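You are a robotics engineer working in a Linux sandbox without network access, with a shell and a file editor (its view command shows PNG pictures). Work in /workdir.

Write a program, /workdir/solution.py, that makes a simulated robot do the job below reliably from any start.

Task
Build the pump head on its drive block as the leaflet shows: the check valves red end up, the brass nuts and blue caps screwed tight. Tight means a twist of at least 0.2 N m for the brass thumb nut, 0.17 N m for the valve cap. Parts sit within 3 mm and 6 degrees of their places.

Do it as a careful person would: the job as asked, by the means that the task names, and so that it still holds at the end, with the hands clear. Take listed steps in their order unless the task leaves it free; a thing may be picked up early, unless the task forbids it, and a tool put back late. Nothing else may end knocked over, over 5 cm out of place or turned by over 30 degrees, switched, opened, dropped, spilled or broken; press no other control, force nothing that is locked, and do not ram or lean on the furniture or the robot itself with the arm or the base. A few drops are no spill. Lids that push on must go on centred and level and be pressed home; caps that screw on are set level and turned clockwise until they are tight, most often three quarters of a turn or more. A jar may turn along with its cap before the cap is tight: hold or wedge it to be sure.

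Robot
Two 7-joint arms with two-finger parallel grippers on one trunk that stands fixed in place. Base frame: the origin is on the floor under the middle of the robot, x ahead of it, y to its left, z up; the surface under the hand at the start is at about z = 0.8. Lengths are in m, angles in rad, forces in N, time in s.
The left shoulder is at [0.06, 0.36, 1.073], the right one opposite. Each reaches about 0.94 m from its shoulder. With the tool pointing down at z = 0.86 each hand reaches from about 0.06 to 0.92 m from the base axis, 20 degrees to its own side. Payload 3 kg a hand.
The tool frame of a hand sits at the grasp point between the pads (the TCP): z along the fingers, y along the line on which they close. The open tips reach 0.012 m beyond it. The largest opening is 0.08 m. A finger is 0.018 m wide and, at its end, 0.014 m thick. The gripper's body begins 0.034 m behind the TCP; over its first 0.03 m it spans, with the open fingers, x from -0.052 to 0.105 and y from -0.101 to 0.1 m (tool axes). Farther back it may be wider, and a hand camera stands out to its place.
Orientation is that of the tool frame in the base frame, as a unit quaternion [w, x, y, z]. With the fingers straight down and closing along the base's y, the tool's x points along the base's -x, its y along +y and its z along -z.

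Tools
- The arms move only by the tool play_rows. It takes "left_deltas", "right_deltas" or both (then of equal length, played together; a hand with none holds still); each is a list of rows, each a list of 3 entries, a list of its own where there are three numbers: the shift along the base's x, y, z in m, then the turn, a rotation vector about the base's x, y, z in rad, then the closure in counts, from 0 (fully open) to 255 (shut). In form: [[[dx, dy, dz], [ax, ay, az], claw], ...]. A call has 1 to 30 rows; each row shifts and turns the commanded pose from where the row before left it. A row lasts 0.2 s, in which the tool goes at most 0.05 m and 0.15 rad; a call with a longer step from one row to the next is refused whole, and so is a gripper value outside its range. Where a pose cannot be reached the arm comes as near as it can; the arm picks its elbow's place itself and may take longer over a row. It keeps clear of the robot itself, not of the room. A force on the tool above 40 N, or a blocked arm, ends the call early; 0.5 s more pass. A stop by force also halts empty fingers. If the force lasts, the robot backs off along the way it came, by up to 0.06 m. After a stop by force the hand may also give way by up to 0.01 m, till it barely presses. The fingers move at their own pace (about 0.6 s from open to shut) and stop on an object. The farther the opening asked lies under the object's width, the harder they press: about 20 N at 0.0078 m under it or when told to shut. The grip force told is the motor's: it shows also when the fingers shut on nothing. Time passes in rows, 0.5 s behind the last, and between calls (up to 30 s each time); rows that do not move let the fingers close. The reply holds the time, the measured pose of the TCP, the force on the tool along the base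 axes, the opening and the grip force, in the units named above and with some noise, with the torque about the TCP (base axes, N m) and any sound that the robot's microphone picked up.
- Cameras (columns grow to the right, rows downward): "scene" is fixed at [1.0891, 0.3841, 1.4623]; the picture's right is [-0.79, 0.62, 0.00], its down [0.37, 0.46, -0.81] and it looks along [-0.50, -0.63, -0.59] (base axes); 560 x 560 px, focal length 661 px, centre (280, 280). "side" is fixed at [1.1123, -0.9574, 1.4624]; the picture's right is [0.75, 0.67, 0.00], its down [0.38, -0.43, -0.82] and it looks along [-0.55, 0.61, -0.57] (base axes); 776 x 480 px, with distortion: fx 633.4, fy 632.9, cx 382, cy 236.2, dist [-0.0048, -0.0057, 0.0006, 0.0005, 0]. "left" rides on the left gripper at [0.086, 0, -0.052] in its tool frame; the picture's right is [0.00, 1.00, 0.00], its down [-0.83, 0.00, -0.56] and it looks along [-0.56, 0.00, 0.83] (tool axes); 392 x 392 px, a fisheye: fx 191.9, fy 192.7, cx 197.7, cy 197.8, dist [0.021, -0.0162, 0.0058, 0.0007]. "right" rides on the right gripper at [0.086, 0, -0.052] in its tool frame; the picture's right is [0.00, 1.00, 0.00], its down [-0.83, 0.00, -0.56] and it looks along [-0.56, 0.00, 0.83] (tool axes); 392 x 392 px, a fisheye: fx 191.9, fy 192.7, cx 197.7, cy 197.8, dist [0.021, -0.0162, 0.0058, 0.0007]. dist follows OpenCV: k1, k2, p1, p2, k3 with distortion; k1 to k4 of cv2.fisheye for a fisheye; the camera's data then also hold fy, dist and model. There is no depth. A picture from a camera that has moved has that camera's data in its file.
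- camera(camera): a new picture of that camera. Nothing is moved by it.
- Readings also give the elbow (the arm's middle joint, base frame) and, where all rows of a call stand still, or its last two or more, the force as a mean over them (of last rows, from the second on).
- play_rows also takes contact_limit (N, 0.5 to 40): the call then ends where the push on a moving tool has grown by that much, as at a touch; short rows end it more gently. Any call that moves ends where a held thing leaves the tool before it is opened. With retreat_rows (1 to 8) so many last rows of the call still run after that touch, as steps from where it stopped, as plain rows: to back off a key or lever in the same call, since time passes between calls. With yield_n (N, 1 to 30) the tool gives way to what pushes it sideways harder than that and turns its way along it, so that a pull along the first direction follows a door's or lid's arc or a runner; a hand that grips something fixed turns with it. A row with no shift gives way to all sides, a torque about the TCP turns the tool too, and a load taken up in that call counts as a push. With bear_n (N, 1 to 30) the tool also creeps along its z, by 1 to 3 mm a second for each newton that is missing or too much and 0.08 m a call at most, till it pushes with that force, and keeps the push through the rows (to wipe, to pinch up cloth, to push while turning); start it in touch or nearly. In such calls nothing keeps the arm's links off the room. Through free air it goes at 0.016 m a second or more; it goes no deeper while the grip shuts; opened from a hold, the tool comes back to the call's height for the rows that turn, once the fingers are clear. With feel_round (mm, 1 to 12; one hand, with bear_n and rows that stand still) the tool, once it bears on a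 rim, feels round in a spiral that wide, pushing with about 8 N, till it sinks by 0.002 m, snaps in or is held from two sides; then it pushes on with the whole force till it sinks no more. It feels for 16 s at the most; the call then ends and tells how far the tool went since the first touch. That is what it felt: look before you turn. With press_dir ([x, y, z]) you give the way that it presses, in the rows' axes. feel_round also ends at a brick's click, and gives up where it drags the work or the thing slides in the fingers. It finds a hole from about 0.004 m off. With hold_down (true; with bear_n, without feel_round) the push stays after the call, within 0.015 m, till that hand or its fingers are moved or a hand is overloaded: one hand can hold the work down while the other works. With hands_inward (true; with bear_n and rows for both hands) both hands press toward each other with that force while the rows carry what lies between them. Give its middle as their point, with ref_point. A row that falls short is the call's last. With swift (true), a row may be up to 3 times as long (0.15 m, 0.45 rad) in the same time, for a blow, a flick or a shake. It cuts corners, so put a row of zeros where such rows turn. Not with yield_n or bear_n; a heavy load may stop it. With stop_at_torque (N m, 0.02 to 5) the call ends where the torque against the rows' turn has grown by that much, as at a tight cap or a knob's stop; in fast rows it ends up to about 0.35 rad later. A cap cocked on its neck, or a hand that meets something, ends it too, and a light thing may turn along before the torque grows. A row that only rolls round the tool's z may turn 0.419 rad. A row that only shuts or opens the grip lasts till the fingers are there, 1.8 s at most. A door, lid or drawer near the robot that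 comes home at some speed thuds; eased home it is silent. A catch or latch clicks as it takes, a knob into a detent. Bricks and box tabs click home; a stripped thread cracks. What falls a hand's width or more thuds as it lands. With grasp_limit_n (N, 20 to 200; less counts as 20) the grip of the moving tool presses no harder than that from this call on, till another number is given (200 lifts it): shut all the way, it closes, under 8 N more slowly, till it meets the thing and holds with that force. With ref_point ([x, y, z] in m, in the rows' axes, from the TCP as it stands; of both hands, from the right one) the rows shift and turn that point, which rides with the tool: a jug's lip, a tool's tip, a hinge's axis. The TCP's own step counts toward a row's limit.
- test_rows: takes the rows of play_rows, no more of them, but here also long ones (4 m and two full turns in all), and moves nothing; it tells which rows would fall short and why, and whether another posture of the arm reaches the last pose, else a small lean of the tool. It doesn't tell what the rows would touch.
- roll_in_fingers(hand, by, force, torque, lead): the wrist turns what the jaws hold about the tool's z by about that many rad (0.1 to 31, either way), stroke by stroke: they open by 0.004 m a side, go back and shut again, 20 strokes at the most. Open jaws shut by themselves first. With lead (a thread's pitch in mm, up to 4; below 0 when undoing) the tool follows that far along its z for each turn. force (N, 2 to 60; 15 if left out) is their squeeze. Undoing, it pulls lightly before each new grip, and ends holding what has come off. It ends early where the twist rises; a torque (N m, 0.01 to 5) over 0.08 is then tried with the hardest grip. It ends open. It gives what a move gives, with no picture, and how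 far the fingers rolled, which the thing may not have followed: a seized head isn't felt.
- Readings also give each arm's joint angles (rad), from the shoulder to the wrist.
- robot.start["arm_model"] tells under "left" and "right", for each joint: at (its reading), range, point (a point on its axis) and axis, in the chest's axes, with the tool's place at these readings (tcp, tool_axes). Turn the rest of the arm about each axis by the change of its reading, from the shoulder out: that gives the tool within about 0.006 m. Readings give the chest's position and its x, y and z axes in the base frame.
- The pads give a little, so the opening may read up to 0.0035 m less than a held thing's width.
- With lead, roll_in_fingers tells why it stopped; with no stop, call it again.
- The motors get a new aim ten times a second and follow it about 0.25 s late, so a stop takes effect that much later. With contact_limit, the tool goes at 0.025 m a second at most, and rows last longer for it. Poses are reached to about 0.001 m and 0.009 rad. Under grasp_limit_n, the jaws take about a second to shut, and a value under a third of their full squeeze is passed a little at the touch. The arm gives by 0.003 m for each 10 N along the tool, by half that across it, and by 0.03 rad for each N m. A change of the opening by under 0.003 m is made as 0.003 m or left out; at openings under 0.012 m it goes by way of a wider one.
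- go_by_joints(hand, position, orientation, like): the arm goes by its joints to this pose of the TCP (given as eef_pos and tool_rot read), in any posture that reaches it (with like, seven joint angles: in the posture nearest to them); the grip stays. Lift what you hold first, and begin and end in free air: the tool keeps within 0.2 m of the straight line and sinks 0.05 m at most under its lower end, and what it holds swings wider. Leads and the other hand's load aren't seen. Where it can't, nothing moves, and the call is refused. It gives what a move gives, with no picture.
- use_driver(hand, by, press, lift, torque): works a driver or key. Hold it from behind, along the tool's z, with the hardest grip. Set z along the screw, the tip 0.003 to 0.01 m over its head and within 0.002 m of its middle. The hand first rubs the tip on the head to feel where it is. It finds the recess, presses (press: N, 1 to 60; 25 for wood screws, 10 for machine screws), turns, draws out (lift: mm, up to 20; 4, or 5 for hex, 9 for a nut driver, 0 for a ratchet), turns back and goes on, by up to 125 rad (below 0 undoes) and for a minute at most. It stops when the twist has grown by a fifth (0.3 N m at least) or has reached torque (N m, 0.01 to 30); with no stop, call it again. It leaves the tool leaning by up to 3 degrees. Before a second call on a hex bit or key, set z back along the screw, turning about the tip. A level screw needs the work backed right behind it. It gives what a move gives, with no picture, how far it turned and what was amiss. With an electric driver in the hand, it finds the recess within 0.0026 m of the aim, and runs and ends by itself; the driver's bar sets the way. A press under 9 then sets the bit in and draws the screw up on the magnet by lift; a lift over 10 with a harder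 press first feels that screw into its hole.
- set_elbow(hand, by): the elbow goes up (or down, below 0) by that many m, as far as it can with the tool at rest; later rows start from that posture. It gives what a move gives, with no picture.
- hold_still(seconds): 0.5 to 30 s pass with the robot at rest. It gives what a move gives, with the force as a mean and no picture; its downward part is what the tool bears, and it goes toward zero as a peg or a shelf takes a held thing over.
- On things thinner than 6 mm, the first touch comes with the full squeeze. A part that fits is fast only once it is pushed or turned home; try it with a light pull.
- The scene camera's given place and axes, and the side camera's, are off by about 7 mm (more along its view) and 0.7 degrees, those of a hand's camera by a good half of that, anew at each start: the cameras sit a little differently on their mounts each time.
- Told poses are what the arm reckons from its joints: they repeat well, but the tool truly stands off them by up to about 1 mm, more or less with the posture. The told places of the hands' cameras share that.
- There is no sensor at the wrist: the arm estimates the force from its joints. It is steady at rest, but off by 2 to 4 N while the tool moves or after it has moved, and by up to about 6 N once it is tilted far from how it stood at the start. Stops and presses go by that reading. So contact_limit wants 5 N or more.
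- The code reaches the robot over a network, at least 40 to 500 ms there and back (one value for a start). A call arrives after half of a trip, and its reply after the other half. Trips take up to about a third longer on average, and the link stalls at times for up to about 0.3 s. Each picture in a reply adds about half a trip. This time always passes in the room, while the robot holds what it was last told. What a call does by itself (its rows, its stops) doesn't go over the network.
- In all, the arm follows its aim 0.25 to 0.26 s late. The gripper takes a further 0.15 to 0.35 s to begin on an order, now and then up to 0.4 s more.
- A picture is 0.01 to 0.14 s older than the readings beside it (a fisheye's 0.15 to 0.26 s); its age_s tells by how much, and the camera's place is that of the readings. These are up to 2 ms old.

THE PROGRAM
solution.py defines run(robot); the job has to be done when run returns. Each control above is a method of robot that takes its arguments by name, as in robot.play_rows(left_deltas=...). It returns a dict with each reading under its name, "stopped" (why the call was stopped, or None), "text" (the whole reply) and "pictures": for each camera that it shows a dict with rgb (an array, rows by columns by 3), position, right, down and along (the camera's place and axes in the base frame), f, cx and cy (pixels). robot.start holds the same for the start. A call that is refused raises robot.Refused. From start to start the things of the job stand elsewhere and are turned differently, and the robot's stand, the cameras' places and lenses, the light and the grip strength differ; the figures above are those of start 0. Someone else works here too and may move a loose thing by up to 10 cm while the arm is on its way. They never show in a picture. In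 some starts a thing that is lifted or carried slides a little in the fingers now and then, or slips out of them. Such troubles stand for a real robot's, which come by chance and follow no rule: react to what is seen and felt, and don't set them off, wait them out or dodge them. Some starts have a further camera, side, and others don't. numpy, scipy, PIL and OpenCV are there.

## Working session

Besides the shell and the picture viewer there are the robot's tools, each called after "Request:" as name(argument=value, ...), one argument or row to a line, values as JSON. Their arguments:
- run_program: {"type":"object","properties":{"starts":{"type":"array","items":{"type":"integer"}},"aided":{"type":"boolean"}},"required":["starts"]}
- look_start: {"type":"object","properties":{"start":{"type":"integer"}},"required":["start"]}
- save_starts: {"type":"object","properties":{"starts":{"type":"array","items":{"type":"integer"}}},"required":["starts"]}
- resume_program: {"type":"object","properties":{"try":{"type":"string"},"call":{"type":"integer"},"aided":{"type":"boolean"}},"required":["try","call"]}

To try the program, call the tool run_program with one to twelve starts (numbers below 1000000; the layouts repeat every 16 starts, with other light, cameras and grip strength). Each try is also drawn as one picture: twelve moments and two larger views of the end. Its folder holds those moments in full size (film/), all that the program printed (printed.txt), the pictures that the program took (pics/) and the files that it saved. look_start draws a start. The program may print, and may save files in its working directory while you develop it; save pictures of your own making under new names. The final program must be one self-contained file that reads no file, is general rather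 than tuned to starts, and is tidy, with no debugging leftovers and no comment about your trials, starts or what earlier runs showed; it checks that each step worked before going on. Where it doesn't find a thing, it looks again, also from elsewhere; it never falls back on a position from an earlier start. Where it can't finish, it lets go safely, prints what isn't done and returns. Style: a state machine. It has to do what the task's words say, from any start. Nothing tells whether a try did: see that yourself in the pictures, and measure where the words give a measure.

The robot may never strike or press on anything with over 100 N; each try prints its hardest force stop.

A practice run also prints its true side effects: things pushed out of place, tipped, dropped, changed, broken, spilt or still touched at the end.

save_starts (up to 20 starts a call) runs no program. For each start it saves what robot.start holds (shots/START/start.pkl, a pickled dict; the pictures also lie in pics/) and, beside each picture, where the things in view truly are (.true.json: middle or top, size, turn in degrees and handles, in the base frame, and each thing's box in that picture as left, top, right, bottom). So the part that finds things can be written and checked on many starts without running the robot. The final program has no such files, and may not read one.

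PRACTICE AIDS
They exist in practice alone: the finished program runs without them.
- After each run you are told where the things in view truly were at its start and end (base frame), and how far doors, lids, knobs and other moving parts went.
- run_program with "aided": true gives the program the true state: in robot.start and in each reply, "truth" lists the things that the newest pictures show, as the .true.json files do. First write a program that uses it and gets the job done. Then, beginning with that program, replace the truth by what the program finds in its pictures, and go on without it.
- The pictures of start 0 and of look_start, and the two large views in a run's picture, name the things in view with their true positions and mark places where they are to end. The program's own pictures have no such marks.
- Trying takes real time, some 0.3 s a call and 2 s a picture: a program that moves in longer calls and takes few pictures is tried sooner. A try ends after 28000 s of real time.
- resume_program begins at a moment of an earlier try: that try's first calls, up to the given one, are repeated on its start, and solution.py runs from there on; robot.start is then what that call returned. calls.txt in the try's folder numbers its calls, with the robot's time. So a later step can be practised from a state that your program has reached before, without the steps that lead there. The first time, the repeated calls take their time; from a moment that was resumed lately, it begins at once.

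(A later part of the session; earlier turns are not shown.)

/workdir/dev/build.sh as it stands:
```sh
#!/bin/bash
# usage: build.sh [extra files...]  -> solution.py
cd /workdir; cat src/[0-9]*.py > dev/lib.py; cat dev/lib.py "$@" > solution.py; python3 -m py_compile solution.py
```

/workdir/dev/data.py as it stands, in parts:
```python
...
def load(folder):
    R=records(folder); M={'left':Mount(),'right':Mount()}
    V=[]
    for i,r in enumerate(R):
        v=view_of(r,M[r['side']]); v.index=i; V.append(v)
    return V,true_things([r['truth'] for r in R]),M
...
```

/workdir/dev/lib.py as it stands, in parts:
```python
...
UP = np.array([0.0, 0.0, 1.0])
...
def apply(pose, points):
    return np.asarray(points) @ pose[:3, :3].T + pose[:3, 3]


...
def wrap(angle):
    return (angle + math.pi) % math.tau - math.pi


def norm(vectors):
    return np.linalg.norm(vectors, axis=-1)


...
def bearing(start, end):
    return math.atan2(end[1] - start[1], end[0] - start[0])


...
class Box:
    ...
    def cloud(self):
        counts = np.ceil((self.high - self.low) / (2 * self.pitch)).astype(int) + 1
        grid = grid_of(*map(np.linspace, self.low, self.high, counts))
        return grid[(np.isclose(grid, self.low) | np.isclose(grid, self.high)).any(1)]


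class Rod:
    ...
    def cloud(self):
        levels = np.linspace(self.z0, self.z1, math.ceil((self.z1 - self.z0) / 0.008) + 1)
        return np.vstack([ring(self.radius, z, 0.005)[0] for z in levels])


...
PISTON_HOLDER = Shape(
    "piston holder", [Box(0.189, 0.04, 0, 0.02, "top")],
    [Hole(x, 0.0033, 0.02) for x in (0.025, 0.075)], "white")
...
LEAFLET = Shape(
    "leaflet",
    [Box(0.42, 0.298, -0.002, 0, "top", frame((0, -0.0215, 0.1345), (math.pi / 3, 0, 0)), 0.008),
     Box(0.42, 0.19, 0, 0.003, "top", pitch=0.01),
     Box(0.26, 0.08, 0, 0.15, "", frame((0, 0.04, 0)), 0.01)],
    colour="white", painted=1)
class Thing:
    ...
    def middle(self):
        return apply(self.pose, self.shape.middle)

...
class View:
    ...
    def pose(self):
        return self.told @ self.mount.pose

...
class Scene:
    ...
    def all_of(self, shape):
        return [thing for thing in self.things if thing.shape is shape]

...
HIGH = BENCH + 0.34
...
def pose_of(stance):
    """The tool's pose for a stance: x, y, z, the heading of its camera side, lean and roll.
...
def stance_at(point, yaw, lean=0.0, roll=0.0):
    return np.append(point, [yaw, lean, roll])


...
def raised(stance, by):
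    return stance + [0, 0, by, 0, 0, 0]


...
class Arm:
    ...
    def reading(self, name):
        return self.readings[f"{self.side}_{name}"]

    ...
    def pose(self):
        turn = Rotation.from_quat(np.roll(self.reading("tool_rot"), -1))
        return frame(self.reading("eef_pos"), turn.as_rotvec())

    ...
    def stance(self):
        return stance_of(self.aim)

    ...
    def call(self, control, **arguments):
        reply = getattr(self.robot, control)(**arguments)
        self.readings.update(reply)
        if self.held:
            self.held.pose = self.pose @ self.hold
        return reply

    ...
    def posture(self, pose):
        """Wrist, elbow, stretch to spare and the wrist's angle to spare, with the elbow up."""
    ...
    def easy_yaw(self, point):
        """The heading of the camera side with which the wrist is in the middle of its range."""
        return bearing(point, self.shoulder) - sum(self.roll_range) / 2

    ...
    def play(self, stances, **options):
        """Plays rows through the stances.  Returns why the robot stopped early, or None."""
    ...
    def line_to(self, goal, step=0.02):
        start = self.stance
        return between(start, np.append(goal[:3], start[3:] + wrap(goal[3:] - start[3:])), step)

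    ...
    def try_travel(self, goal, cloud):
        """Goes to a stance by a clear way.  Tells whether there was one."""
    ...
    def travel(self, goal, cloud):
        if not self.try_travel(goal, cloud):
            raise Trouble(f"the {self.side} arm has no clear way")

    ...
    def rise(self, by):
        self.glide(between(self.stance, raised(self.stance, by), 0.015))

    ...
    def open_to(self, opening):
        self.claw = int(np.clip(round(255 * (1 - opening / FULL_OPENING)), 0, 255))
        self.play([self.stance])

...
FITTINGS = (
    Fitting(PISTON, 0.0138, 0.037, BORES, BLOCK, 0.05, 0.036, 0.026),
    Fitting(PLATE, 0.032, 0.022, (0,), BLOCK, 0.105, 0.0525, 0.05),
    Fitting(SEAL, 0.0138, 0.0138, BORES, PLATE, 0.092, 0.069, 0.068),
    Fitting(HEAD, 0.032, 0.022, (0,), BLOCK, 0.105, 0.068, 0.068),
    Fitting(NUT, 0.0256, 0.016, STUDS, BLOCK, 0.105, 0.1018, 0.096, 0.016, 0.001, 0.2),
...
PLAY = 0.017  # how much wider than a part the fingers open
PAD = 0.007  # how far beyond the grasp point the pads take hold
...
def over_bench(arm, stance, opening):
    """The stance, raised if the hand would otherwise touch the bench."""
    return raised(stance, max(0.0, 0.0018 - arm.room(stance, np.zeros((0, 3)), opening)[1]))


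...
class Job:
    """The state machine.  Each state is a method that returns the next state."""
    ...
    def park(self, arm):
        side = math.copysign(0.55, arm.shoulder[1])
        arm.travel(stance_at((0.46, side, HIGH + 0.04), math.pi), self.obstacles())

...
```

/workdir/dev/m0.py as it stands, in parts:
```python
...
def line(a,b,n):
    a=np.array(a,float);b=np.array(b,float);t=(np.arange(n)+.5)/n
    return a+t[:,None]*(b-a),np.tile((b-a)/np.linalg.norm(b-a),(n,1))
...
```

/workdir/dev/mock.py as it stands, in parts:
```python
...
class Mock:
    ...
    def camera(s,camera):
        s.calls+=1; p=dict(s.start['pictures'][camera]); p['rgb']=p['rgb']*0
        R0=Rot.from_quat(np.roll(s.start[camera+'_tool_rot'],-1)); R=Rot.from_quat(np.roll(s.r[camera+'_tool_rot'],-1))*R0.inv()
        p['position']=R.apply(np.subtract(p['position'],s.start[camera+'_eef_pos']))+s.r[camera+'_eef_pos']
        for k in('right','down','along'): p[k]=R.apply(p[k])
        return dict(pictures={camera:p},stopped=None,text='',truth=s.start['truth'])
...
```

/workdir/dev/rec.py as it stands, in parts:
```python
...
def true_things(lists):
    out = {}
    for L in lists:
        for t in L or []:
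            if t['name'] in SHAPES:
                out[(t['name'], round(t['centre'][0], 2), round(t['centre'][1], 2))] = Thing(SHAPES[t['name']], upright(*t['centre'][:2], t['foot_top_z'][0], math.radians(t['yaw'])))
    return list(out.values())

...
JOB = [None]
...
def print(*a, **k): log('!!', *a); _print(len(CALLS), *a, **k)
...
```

```bash
cd /workdir; python3 -c "
import cv2,numpy as np
a=cv2.imread('runs/022_start1/pics/026_side.png'); b=cv2.imread('runs/022_start15/pics/018_side.png')
print(a.shape,b.shape)
w=max(a.shape[1],b.shape[1])
f=lambda i:cv2.resize(i,(1400,int(1400*i.shape[0]/i.shape[1])),interpolation=cv2.INTER_CUBIC)[:650]
cv2.imwrite('v/a.png',np.vstack([f(a),f(b)]))"
```

```text
(480, 776, 3) (480, 776, 3)
```

View /workdir/v/a.png

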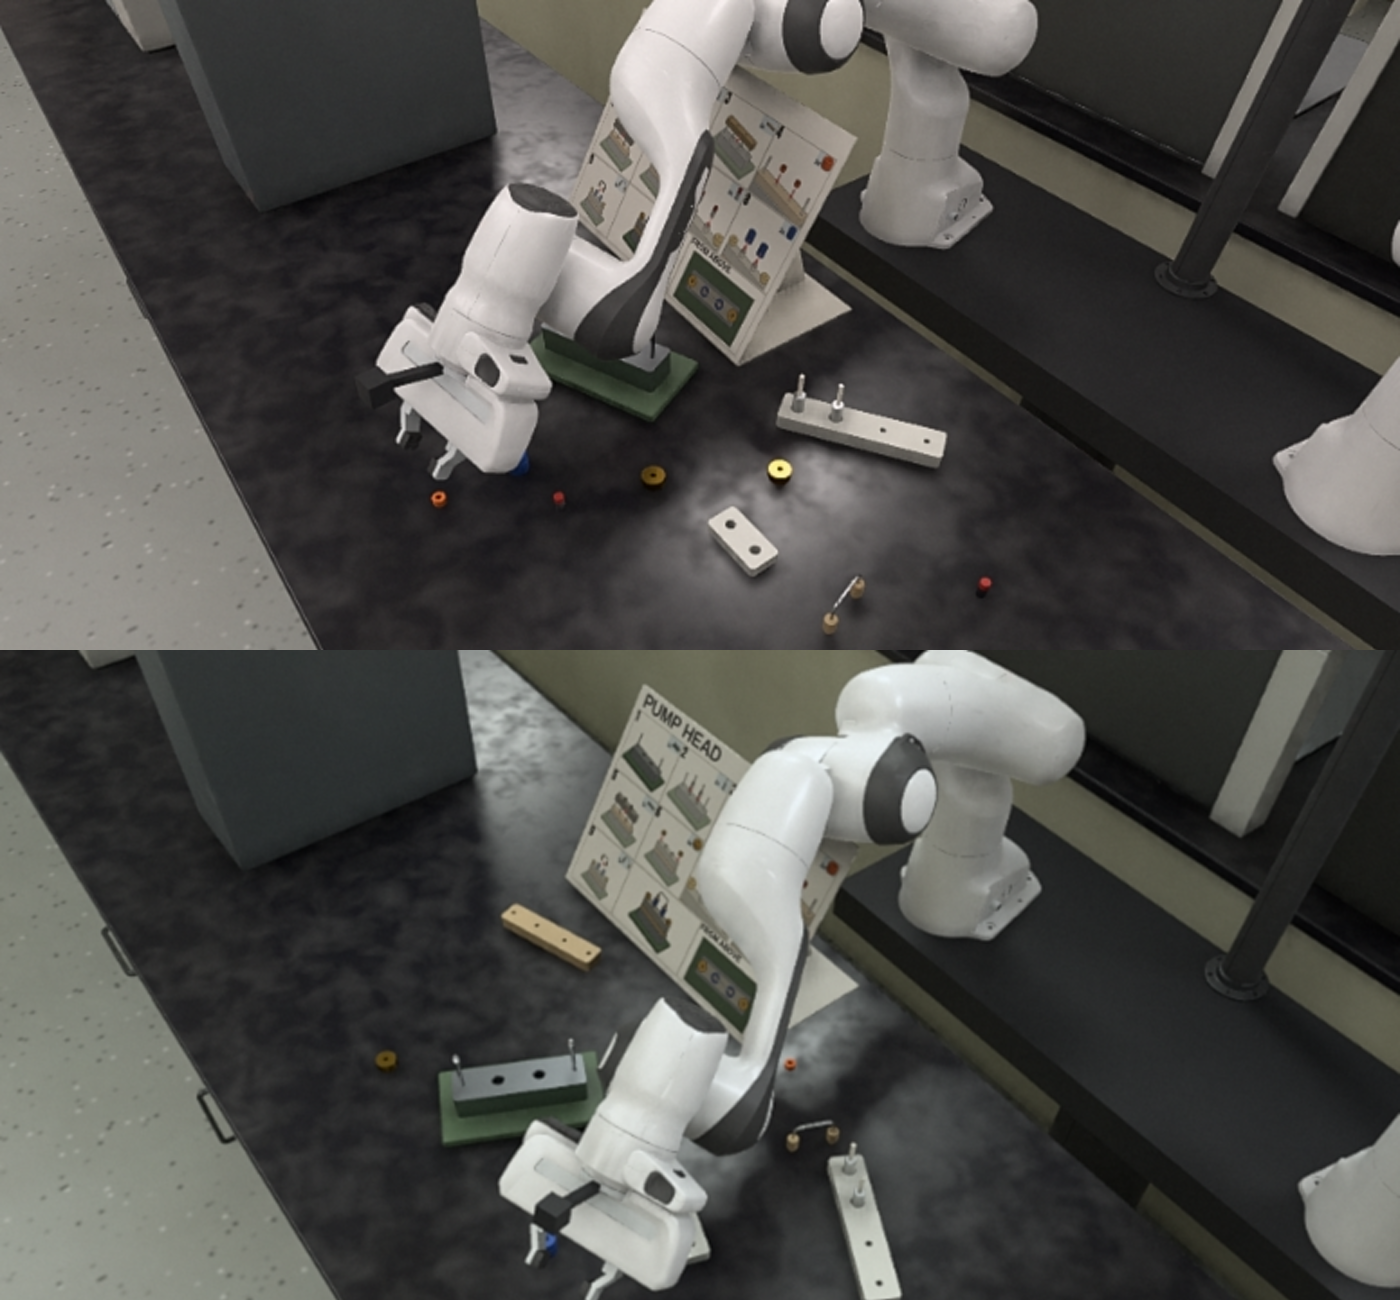

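```bash
cd /workdir; cat > dev/e_far.py <<'EOF'

def _run(robot):
    j = Job(robot); JOB[0] = j
    j.scene.things = true_things([robot.start['truth']])
    L = j.scene.all_of(LEAFLET)[0]; lc = L.cloud()
    arm = j.arm = j.arms[1]
    for a in j.arms:
        a.rise(max(0.0, HIGH - a.stance[2])); j.park(a)
    best = None
    for f in FITTINGS:
        for p in j.scene.all_of(f.shape):
            r = norm((p.middle - arm.shoulder)[:2])
            if p.middle[1] < -0.05 and (best is None or r > best[0]): best = r, f, p
    r, f, p = best
    out = bearing(arm.shoulder, p.middle); lean = 0.7 if r < 0.9 else 0.9
    st = stance_at(apply(p.pose, (0, 0, f.grip - PAD)), out, lean); st[:3] -= PAD * pose_of(st)[:3, 2]
    st = over_bench(arm, st, f.width + PLAY)
    arm.open_to(f.width + PLAY + 0.01)
    arm.travel(raised(st, 0.2), j.scene.cloud())
    def tell(tag):
        e = np.array(arm.reading('elbow'))
        print(tag, 'z', arm.pose[2, 3].round(3), 'miss', ((arm.pose - arm.aim)[:3, 3] * 1e3).round(1), 'elb', e, 'mod', arm.posture(arm.pose)[1].round(3), 'dist %.0f' % (norm(lc - e).min() * 1e3), 'q', np.round(arm.reading('joint angles'), 2))
    def truth(name):
        rep = robot.camera(camera='side' if 'side' in robot.start['pictures'] else 'scene')
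        return [(t['centre'], t['yaw'], t['tilt']) for t in rep['truth'] if t['name'] == name]
    tell('top')
    print(arm.call('set_elbow', hand='right', by=0.2)['text'][:150]); tell('up')
    for h in (0.14, 0.1, 0.08, 0.06, 0.05, 0.04, 0.03, 0.025, 0.02, 0.015, 0.01, 0.005, 0.0):
        stop = arm.play(arm.line_to(raised(st, h), 0.005) + [raised(st, h)] * 3)
        if h <= 0.04 or stop or h == .1: tell(f'h{h} {(stop or "")[:60]}')
        if stop or arm.pose[2, 3] - arm.aim[2, 3] > 0.003: break
    arm.play(arm.line_to(raised(st, 0.2), 0.01))
    arm.open_to(0)
    # is the holder loose?
    H = j.scene.all_of(PISTON_HOLDER)[0]
    e = H.pose[:3, 0] * np.sign(H.pose[1, 0])
    a = stance_at(H.pose[:3, 3] + e * 0.115 + 0.018 * UP, bearing((0, 0), e) + math.pi / 2 + math.pi * 0)
    a[3] = a[3] if abs(wrap(a[3] - arm.easy_yaw(a[:3]))) < 1.6 else a[3] + math.pi
    print('holder', truth('piston holder'))
    if arm.try_travel(a, j.scene.cloud()):
        b = arm.stance.copy(); b[:3] -= e * 0.02
        print(arm.play(arm.line_to(b, 0.003), contact_limit=15), arm.reading('force')); arm.play(arm.line_to(a, 0.01)); arm.rise(0.1)
        print('holder', truth('piston holder'))
    # is the leaflet loose?
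    e = L.pose[:3, 0] * np.sign(L.pose[1, 0])
    a = stance_at(apply(L.pose, (0, -0.06, 0.06)) + e * 0.25, 0.0); a[3] = math.pi / 2
    a[:3] = apply(L.pose, (0, 0.052, 0.255)) + e * 0.235
    print('leaflet', truth('leaflet'))
    if arm.try_travel(a, j.scene.cloud()):
        b = arm.stance.copy(); b[:3] -= e * 0.04
        print(arm.play(arm.line_to(b, 0.003), contact_limit=15), arm.reading('force'), arm.pose[:3, 3] - a[:3]); arm.play(arm.line_to(a, 0.01)); arm.rise(0.1)
        print('leaflet', truth('leaflet'))
EOF
dev/build.sh dev/rec.py dev/e_far.py
```

```text
(no output)
```

Request:
run_program(
  starts=[1,15,12],
  aided=true,
)

```text
start 1: the program ran to its end; ended at 57 s after 27 calls; force stops 0; side effects: none; picture: runs/023_start1/film.png
truly, at the start (base frame, m): pump drive block middle [0.665, -0.298, 0.852], turned -67.0 degrees; wash plate middle [0.819, -0.367, 0.809], turned 91.0 degrees; pump head middle [0.612, -0.525, 0.821], turned 67.0 degrees; piston middle [0.535, -0.092, 0.839], turned 124.0 degrees; piston seal middle [0.899, 0.036, 0.804], turned 69.0 degrees; check valve middle [0.827, -0.142, 0.812], turned 143.0 degrees; piston middle [0.51, -0.055, 0.839], turned 124.0 degrees; piston seal middle [0.927, -0.228, 0.804], turned 151.0 degrees; check valve middle [0.547, 0.198, 0.812], turned 43.0 degrees; link capillary middle [0.673, 0.132, 0.823], turned -164.0 degrees; brass thumb nut middle [0.727, -0.111, 0.808], turned 102.0 degrees; valve cap middle [0.902, 0.141, 0.813], turned -106.0 degrees; brass thumb nut middle [0.61, -0.036, 0.808], turned 127.0 degrees; valve cap middle [0.834, -0.22, 0.813], turned 128.0 degrees; leaflet middle [0.434, -0.412, 0.933], turned 89.0 degrees; piston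 holder middle [0.493, -0.03, 0.81], turned 124.0 degrees
truly, at the end (base frame, m): pump drive block middle [0.665, -0.298, 0.852], turned -67.0 degrees; wash plate middle [0.819, -0.367, 0.809], turned 91.0 degrees; pump head middle [0.612, -0.525, 0.821], turned 67.0 degrees; piston middle [0.542, -0.101, 0.839], turned 124.0 degrees; piston seal middle [0.899, 0.036, 0.804], turned 69.0 degrees; check valve middle [0.827, -0.142, 0.812], turned 143.0 degrees; piston middle [0.517, -0.064, 0.839], turned 124.0 degrees; piston seal middle [0.927, -0.228, 0.804], turned 151.0 degrees; check valve middle [0.547, 0.198, 0.812], turned 43.0 degrees; link capillary middle [0.673, 0.132, 0.823], turned -164.0 degrees; brass thumb nut middle [0.727, -0.111, 0.808], turned 102.0 degrees; valve cap middle [0.902, 0.141, 0.813], turned -106.0 degrees; brass thumb nut middle [0.61, -0.036, 0.808], turned 127.0 degrees; valve cap middle [0.834, -0.22, 0.813], turned 128.0 degrees; piston holder middle [0.5, -0.039, 0.81], turned 124.0 degrees; check valve holder middle [0.7, 0.01, 0.807], turned 90.0 degrees
6 top z 1.018 miss [-0.2  0.9  0.9] elb [ 0.3561 -0.3599  1.211 ] mod [ 0.349 -0.316  1.219] dist 150 q [-0.1   0.89  0.38  1.16 -0.51  0.46 -2.88]
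7 time_s: 19.3
left_eef_pos: [0.4595, 0.5508, 1.1795]
left_tool_rot: [0.0, 0.001, 1.0, 0.001]
left_force: [-0.3, 0.9, 1.0]
left_ft_torque: [0.03, 0.18, 
7 up z 1.017 miss [-0.2  1.4  0.3] elb [ 0.352  -0.338   1.2172] mod [ 0.349 -0.316  1.219] dist 157 q [ 0.02  0.86  0.19  1.18 -0.26  0.42 -3.  ]
9 h0.1  z 0.918 miss [-0.   1.2  1. ] elb [ 0.3702 -0.3359  1.171 ] mod [ 0.367 -0.313  1.174] dist 108 q [ 0.04  1.01  0.16  1.17 -0.3   0.28 -2.96]
13 h0.04  z 0.86 miss [0.1 1.1 2.6] elb [ 0.3801 -0.333   1.133 ] mod [ 0.377 -0.311  1.136] dist 70 q [ 0.05  1.13  0.14  1.11 -0.32  0.22 -2.94]
14 h0.03  z 0.853 miss [1.1 0.2 6.4] elb [ 0.3811 -0.3331  1.127 ] mod [ 0.378 -0.312  1.13 ] dist 64 q [ 0.05  1.15  0.14  1.09 -0.32  0.21 -2.94]
16 holder []
18 None [-0.8, 0.0, 0.0]
20 holder [([0.5, -0.039, 0.81], 124.0, 0)]
20 leaflet []

start 15: the program ran to its end; ended at 56 s after 30 calls; force stops 0; side effects: none; picture: runs/023_start15/film.png
truly, at the start (base frame, m): pump drive block middle [0.791, -0.375, 0.852], turned -26.0 degrees; wash plate middle [0.611, -0.592, 0.809], turned 107.0 degrees; pump head middle [0.616, -0.284, 0.821], turned -94.0 degrees; piston middle [0.543, -0.049, 0.839], turned 61.0 degrees; piston seal middle [0.488, -0.221, 0.804], turned -126.0 degrees; check valve middle [0.736, -0.12, 0.818], turned 70.0 degrees; piston middle [0.565, -0.009, 0.839], turned 61.0 degrees; piston seal middle [0.798, 0.081, 0.804], turned -70.0 degrees; check valve middle [0.736, 0.103, 0.812], turned 117.0 degrees; link capillary middle [0.546, -0.11, 0.823], turned 156.0 degrees; brass thumb nut middle [0.9, -0.525, 0.808], turned 27.0 degrees; valve cap middle [0.88, -0.179, 0.813], turned 2.0 degrees; brass thumb nut middle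 [0.79, -0.226, 0.808], turned -12.0 degrees; valve cap middle [0.918, -0.064, 0.813], turned -107.0 degrees; leaflet middle [0.425, -0.481, 0.933], turned 91.0 degrees; piston holder middle [0.579, 0.017, 0.81], turned 61.0 degrees
truly, at the end (base frame, m): pump drive block middle [0.791, -0.375, 0.852], turned -26.0 degrees; wash plate middle [0.611, -0.592, 0.809], turned 107.0 degrees; pump head middle [0.616, -0.284, 0.821], turned -94.0 degrees; piston middle [0.536, -0.06, 0.839], turned 61.0 degrees; piston seal middle [0.488, -0.221, 0.804], turned -126.0 degrees; check valve middle [0.736, -0.12, 0.818], turned 70.0 degrees; piston middle [0.558, -0.021, 0.839], turned 61.0 degrees; piston seal middle [0.798, 0.081, 0.804], turned -70.0 degrees; check valve middle [0.736, 0.103, 0.812], turned 117.0 degrees; link capillary middle [0.546, -0.11, 0.823], turned 156.0 degrees; brass thumb nut middle [0.9, -0.525, 0.808], turned 27.0 degrees; valve cap middle [0.88, -0.179, 0.813], turned 2.0 degrees; brass thumb nut middle [0.79, -0.226, 0.808], turned -12.0 degrees; valve cap middle [0.918, -0.064, 0.813], turned -107.0 degrees; leaflet middle [0.426, -0.507, 0.933], turned 92.0 degrees
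6 top z 1.021 miss [-0.5 -0.6 -0.3] elb [ 0.3671 -0.3099  1.1731] mod [ 0.35  -0.26   1.187] dist 110 q [ 0.05  1.03  0.44  1.03 -0.78  0.28 -2.71]
7 time_s: 17.8
left_eef_pos: [0.4605, 0.5509, 1.18]
left_tool_rot: [-0.001, 0.0, 1.0, -0.001]
left_force: [-0.3, -1.2, 0.5]
left_ft_torque: [0.2, -0.06,
7 up z 1.021 miss [-0.5 -0.1 -0.2] elb [ 0.363  -0.299   1.1781] mod [ 0.35  -0.26   1.187] dist 115 q [ 0.11  1.    0.32  1.05 -0.6   0.24 -2.79]
9 h0.1 stopped in row 10 (right hand): the arm was blocked (forearm z 0.936 miss [0. 0. 0.] elb [ 0.374  -0.2911  1.1301] mod [ 0.363 -0.256  1.138] dist 67 q [ 0.16  1.15  0.24  0.99 -0.64  0.13 -2.72]
11 holder [([0.579, 0.017, 0.81], 61.0, 0)]
13 None [2.6, 2.5, -0.3]
15 holder [([0.573, 0.006, 0.81], 61.0, 0)]
15 leaflet []
18 None [1.5, 0.4, -0.9] [-0.0005 -0.0428  0.0006]
21 leaflet [([0.426, -0.507, 0.933], 92.0, 0)]

start 12: the program ran to its end; ended at 57 s after 28 calls; force stops 0; side effects: none; picture: runs/023_start12/film.png
truly, at the start (base frame, m): pump drive block middle [0.677, -0.166, 0.852], turned -65.0 degrees; wash plate middle [0.884, -0.432, 0.809], turned 9.0 degrees; pump head middle [0.626, -0.497, 0.821], turned 15.0 degrees; piston middle [0.61, 0.005, 0.839], turned 90.0 degrees; piston seal middle [0.526, -0.092, 0.804], turned 8.0 degrees; check valve middle [0.805, -0.099, 0.812], turned 140.0 degrees; piston middle [0.61, 0.05, 0.839], turned 90.0 degrees; piston seal middle [0.758, 0.064, 0.804], turned -38.0 degrees; check valve middle [0.676, 0.112, 0.812], turned -161.0 degrees; link capillary middle [0.548, 0.056, 0.823], turned 167.0 degrees; brass thumb nut middle [0.734, -0.375, 0.808], turned 105.0 degrees; valve cap middle [0.934, -0.301, 0.813], turned 20.0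 degrees; brass thumb nut middle [0.759, -0.316, 0.808], turned -28.0 degrees; valve cap middle [0.87, -0.129, 0.813], turned 119.0 degrees; leaflet middle [0.415, -0.415, 0.933], turned 91.0 degrees; piston holder middle [0.61, 0.08, 0.81], turned 90.0 degrees
truly, at the end (base frame, m): pump drive block middle [0.677, -0.166, 0.852], turned -65.0 degrees; wash plate middle [0.884, -0.432, 0.809], turned 9.0 degrees; pump head middle [0.626, -0.497, 0.821], turned 15.0 degrees; piston middle [0.61, -0.006, 0.839], turned 90.0 degrees; piston seal middle [0.526, -0.092, 0.804], turned 8.0 degrees; check valve middle [0.805, -0.099, 0.812], turned 140.0 degrees; piston middle [0.61, 0.039, 0.839], turned 90.0 degrees; piston seal middle [0.758, 0.064, 0.804], turned -38.0 degrees; check valve middle [0.676, 0.112, 0.812], turned -161.0 degrees; link capillary middle [0.548, 0.056, 0.823], turned 167.0 degrees; brass thumb nut middle [0.734, -0.375, 0.808], turned 105.0 degrees; valve cap middle [0.934, -0.301, 0.813], turned 20.0 degrees; brass thumb nut middle [0.759, -0.316, 0.808], turned -28.0 degrees; valve cap middle [0.87, -0.129, 0.813], turned 119.0 degrees; piston holder middle [0.61, 0.069, 0.81], turned 90.0 degrees; check valve holder middle [0.7, 0.01, 0.807], turned 90.0 degrees
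6 top z 1.022 miss [1.1 0.8 0. ] elb [ 0.3541 -0.3799  1.2139] mod [ 0.35  -0.34   1.221] dist 151 q [-0.16  0.88  0.34  1.17 -0.46  0.44 -2.9 ]
7 time_s: 18.3
left_eef_pos: [0.4598, 0.5501, 1.1791]
left_tool_rot: [0.0, -0.001, 1.0, 0.0]
left_force: [1.3, -1.2, 0.8]
left_ft_torque: [0.09, 0.19, 0
7 up z 1.023 miss [1.1 1.1 0.2] elb [ 0.3509 -0.3529  1.2199] mod [ 0.35  -0.34   1.221] dist 157 q [-0.    0.85  0.1   1.19 -0.14  0.41 -3.06]
9 h0.1  z 0.923 miss [0.8 1.4 0.2] elb [ 0.3698 -0.3532  1.176 ] mod [ 0.369 -0.339  1.177] dist 113 q [-0.    1.    0.09  1.19 -0.18  0.26 -3.03]
13 h0.04  z 0.863 miss [1.2 0.7 0.6] elb [ 0.38   -0.3488  1.1381] mod [ 0.379 -0.338  1.139] dist 77 q [ 0.02  1.12  0.06  1.13 -0.16  0.2  -3.04]
14 h0.03 stopped in row 3 (right hand): the arm was blocked; the comm z 0.86 miss [0. 0. 0.] elb [ 0.38   -0.3489  1.136 ] mod [ 0.38  -0.338  1.137] dist 75 q [ 0.02  1.12  0.06  1.12 -0.16  0.2  -3.04]
16 holder []
19 None [-0.6, 1.7, 0.0]
21 holder [([0.61, 0.069, 0.81], 90.0, 0)]
21 leaflet []
```

```bash
cd /workdir; cat > dev/ortho.py <<'EOF'
import sys,json,cv2,numpy as np,glob
def ortho(png,K=330):
    c=json.load(open(png[:-4]+'.json')); im=cv2.imread(png)
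    xs=np.arange(0.0,1.3,1/K); ys=np.arange(1.0,-1.5,-1/K)
    X,Y=np.meshgrid(xs,ys); P=np.stack([X,Y,np.full_like(X,.8)],-1)-c['position']
    x,y,z=P@c['right'],P@c['down'],P@c['along']
    u=x/z*c['f']+c['cx']; v=y/z*c.get('fy',c['f'])+c['cy']; u[z<.05]=-1
    o=cv2.remap(im,u.astype(np.float32),v.astype(np.float32),cv2.INTER_LINEAR)
    return o
ims=[]
for n in sys.argv[1:]:
    fs=[f for f in (f'/workdir/shots/{n}/pics/000_scene.png',f'/workdir/shots/{n}/pics/000_side.png') if glob.glob(f)]
    os_=[ortho(f) for f in fs]; o=os_[-1].copy(); m=o.sum(-1)==0; o[m]=os_[0][m]
    o=np.clip(o*1.5,0,255).astype(np.uint8)
    for y in np.arange(-1.4,1,.2): cv2.line(o,(0,int((1-y)*330)),(12,int((1-y)*330)),(0,255,255)); cv2.putText(o,f'{y:.1f}',(14,int((1-y)*330)+4),0,.35,(0,255,255))
    for x in np.arange(0,1.3,.1): cv2.line(o,(int(x*330),0),(int(x*330),825 if abs(x-.3)<.01 else 10),(0,255,255))
    cv2.putText(o,n,(200,30),0,.8,(0,0,255),2); ims.append(o)
cv2.imwrite('/workdir/v/a.png',np.hstack(ims))
EOF
cat shots/1/pics/000_side.json | head -c 600; python3 dev/ortho.py 1 2 15 6
```

```text
{"position": [1.073, 0.4112, 1.5708], "right": [-0.8055, 0.5926, 0.0], "down": [0.4325, 0.588, -0.6835], "along": [-0.405, -0.5506, -0.7299], "f": 497.2, "cx": 382.0, "cy": 236.2, "fy": 496.9, "dist": [-0.0048, -0.0057, 0.0006, 0.0005, 0], "model": "radial", "age_s": 0.083}
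```

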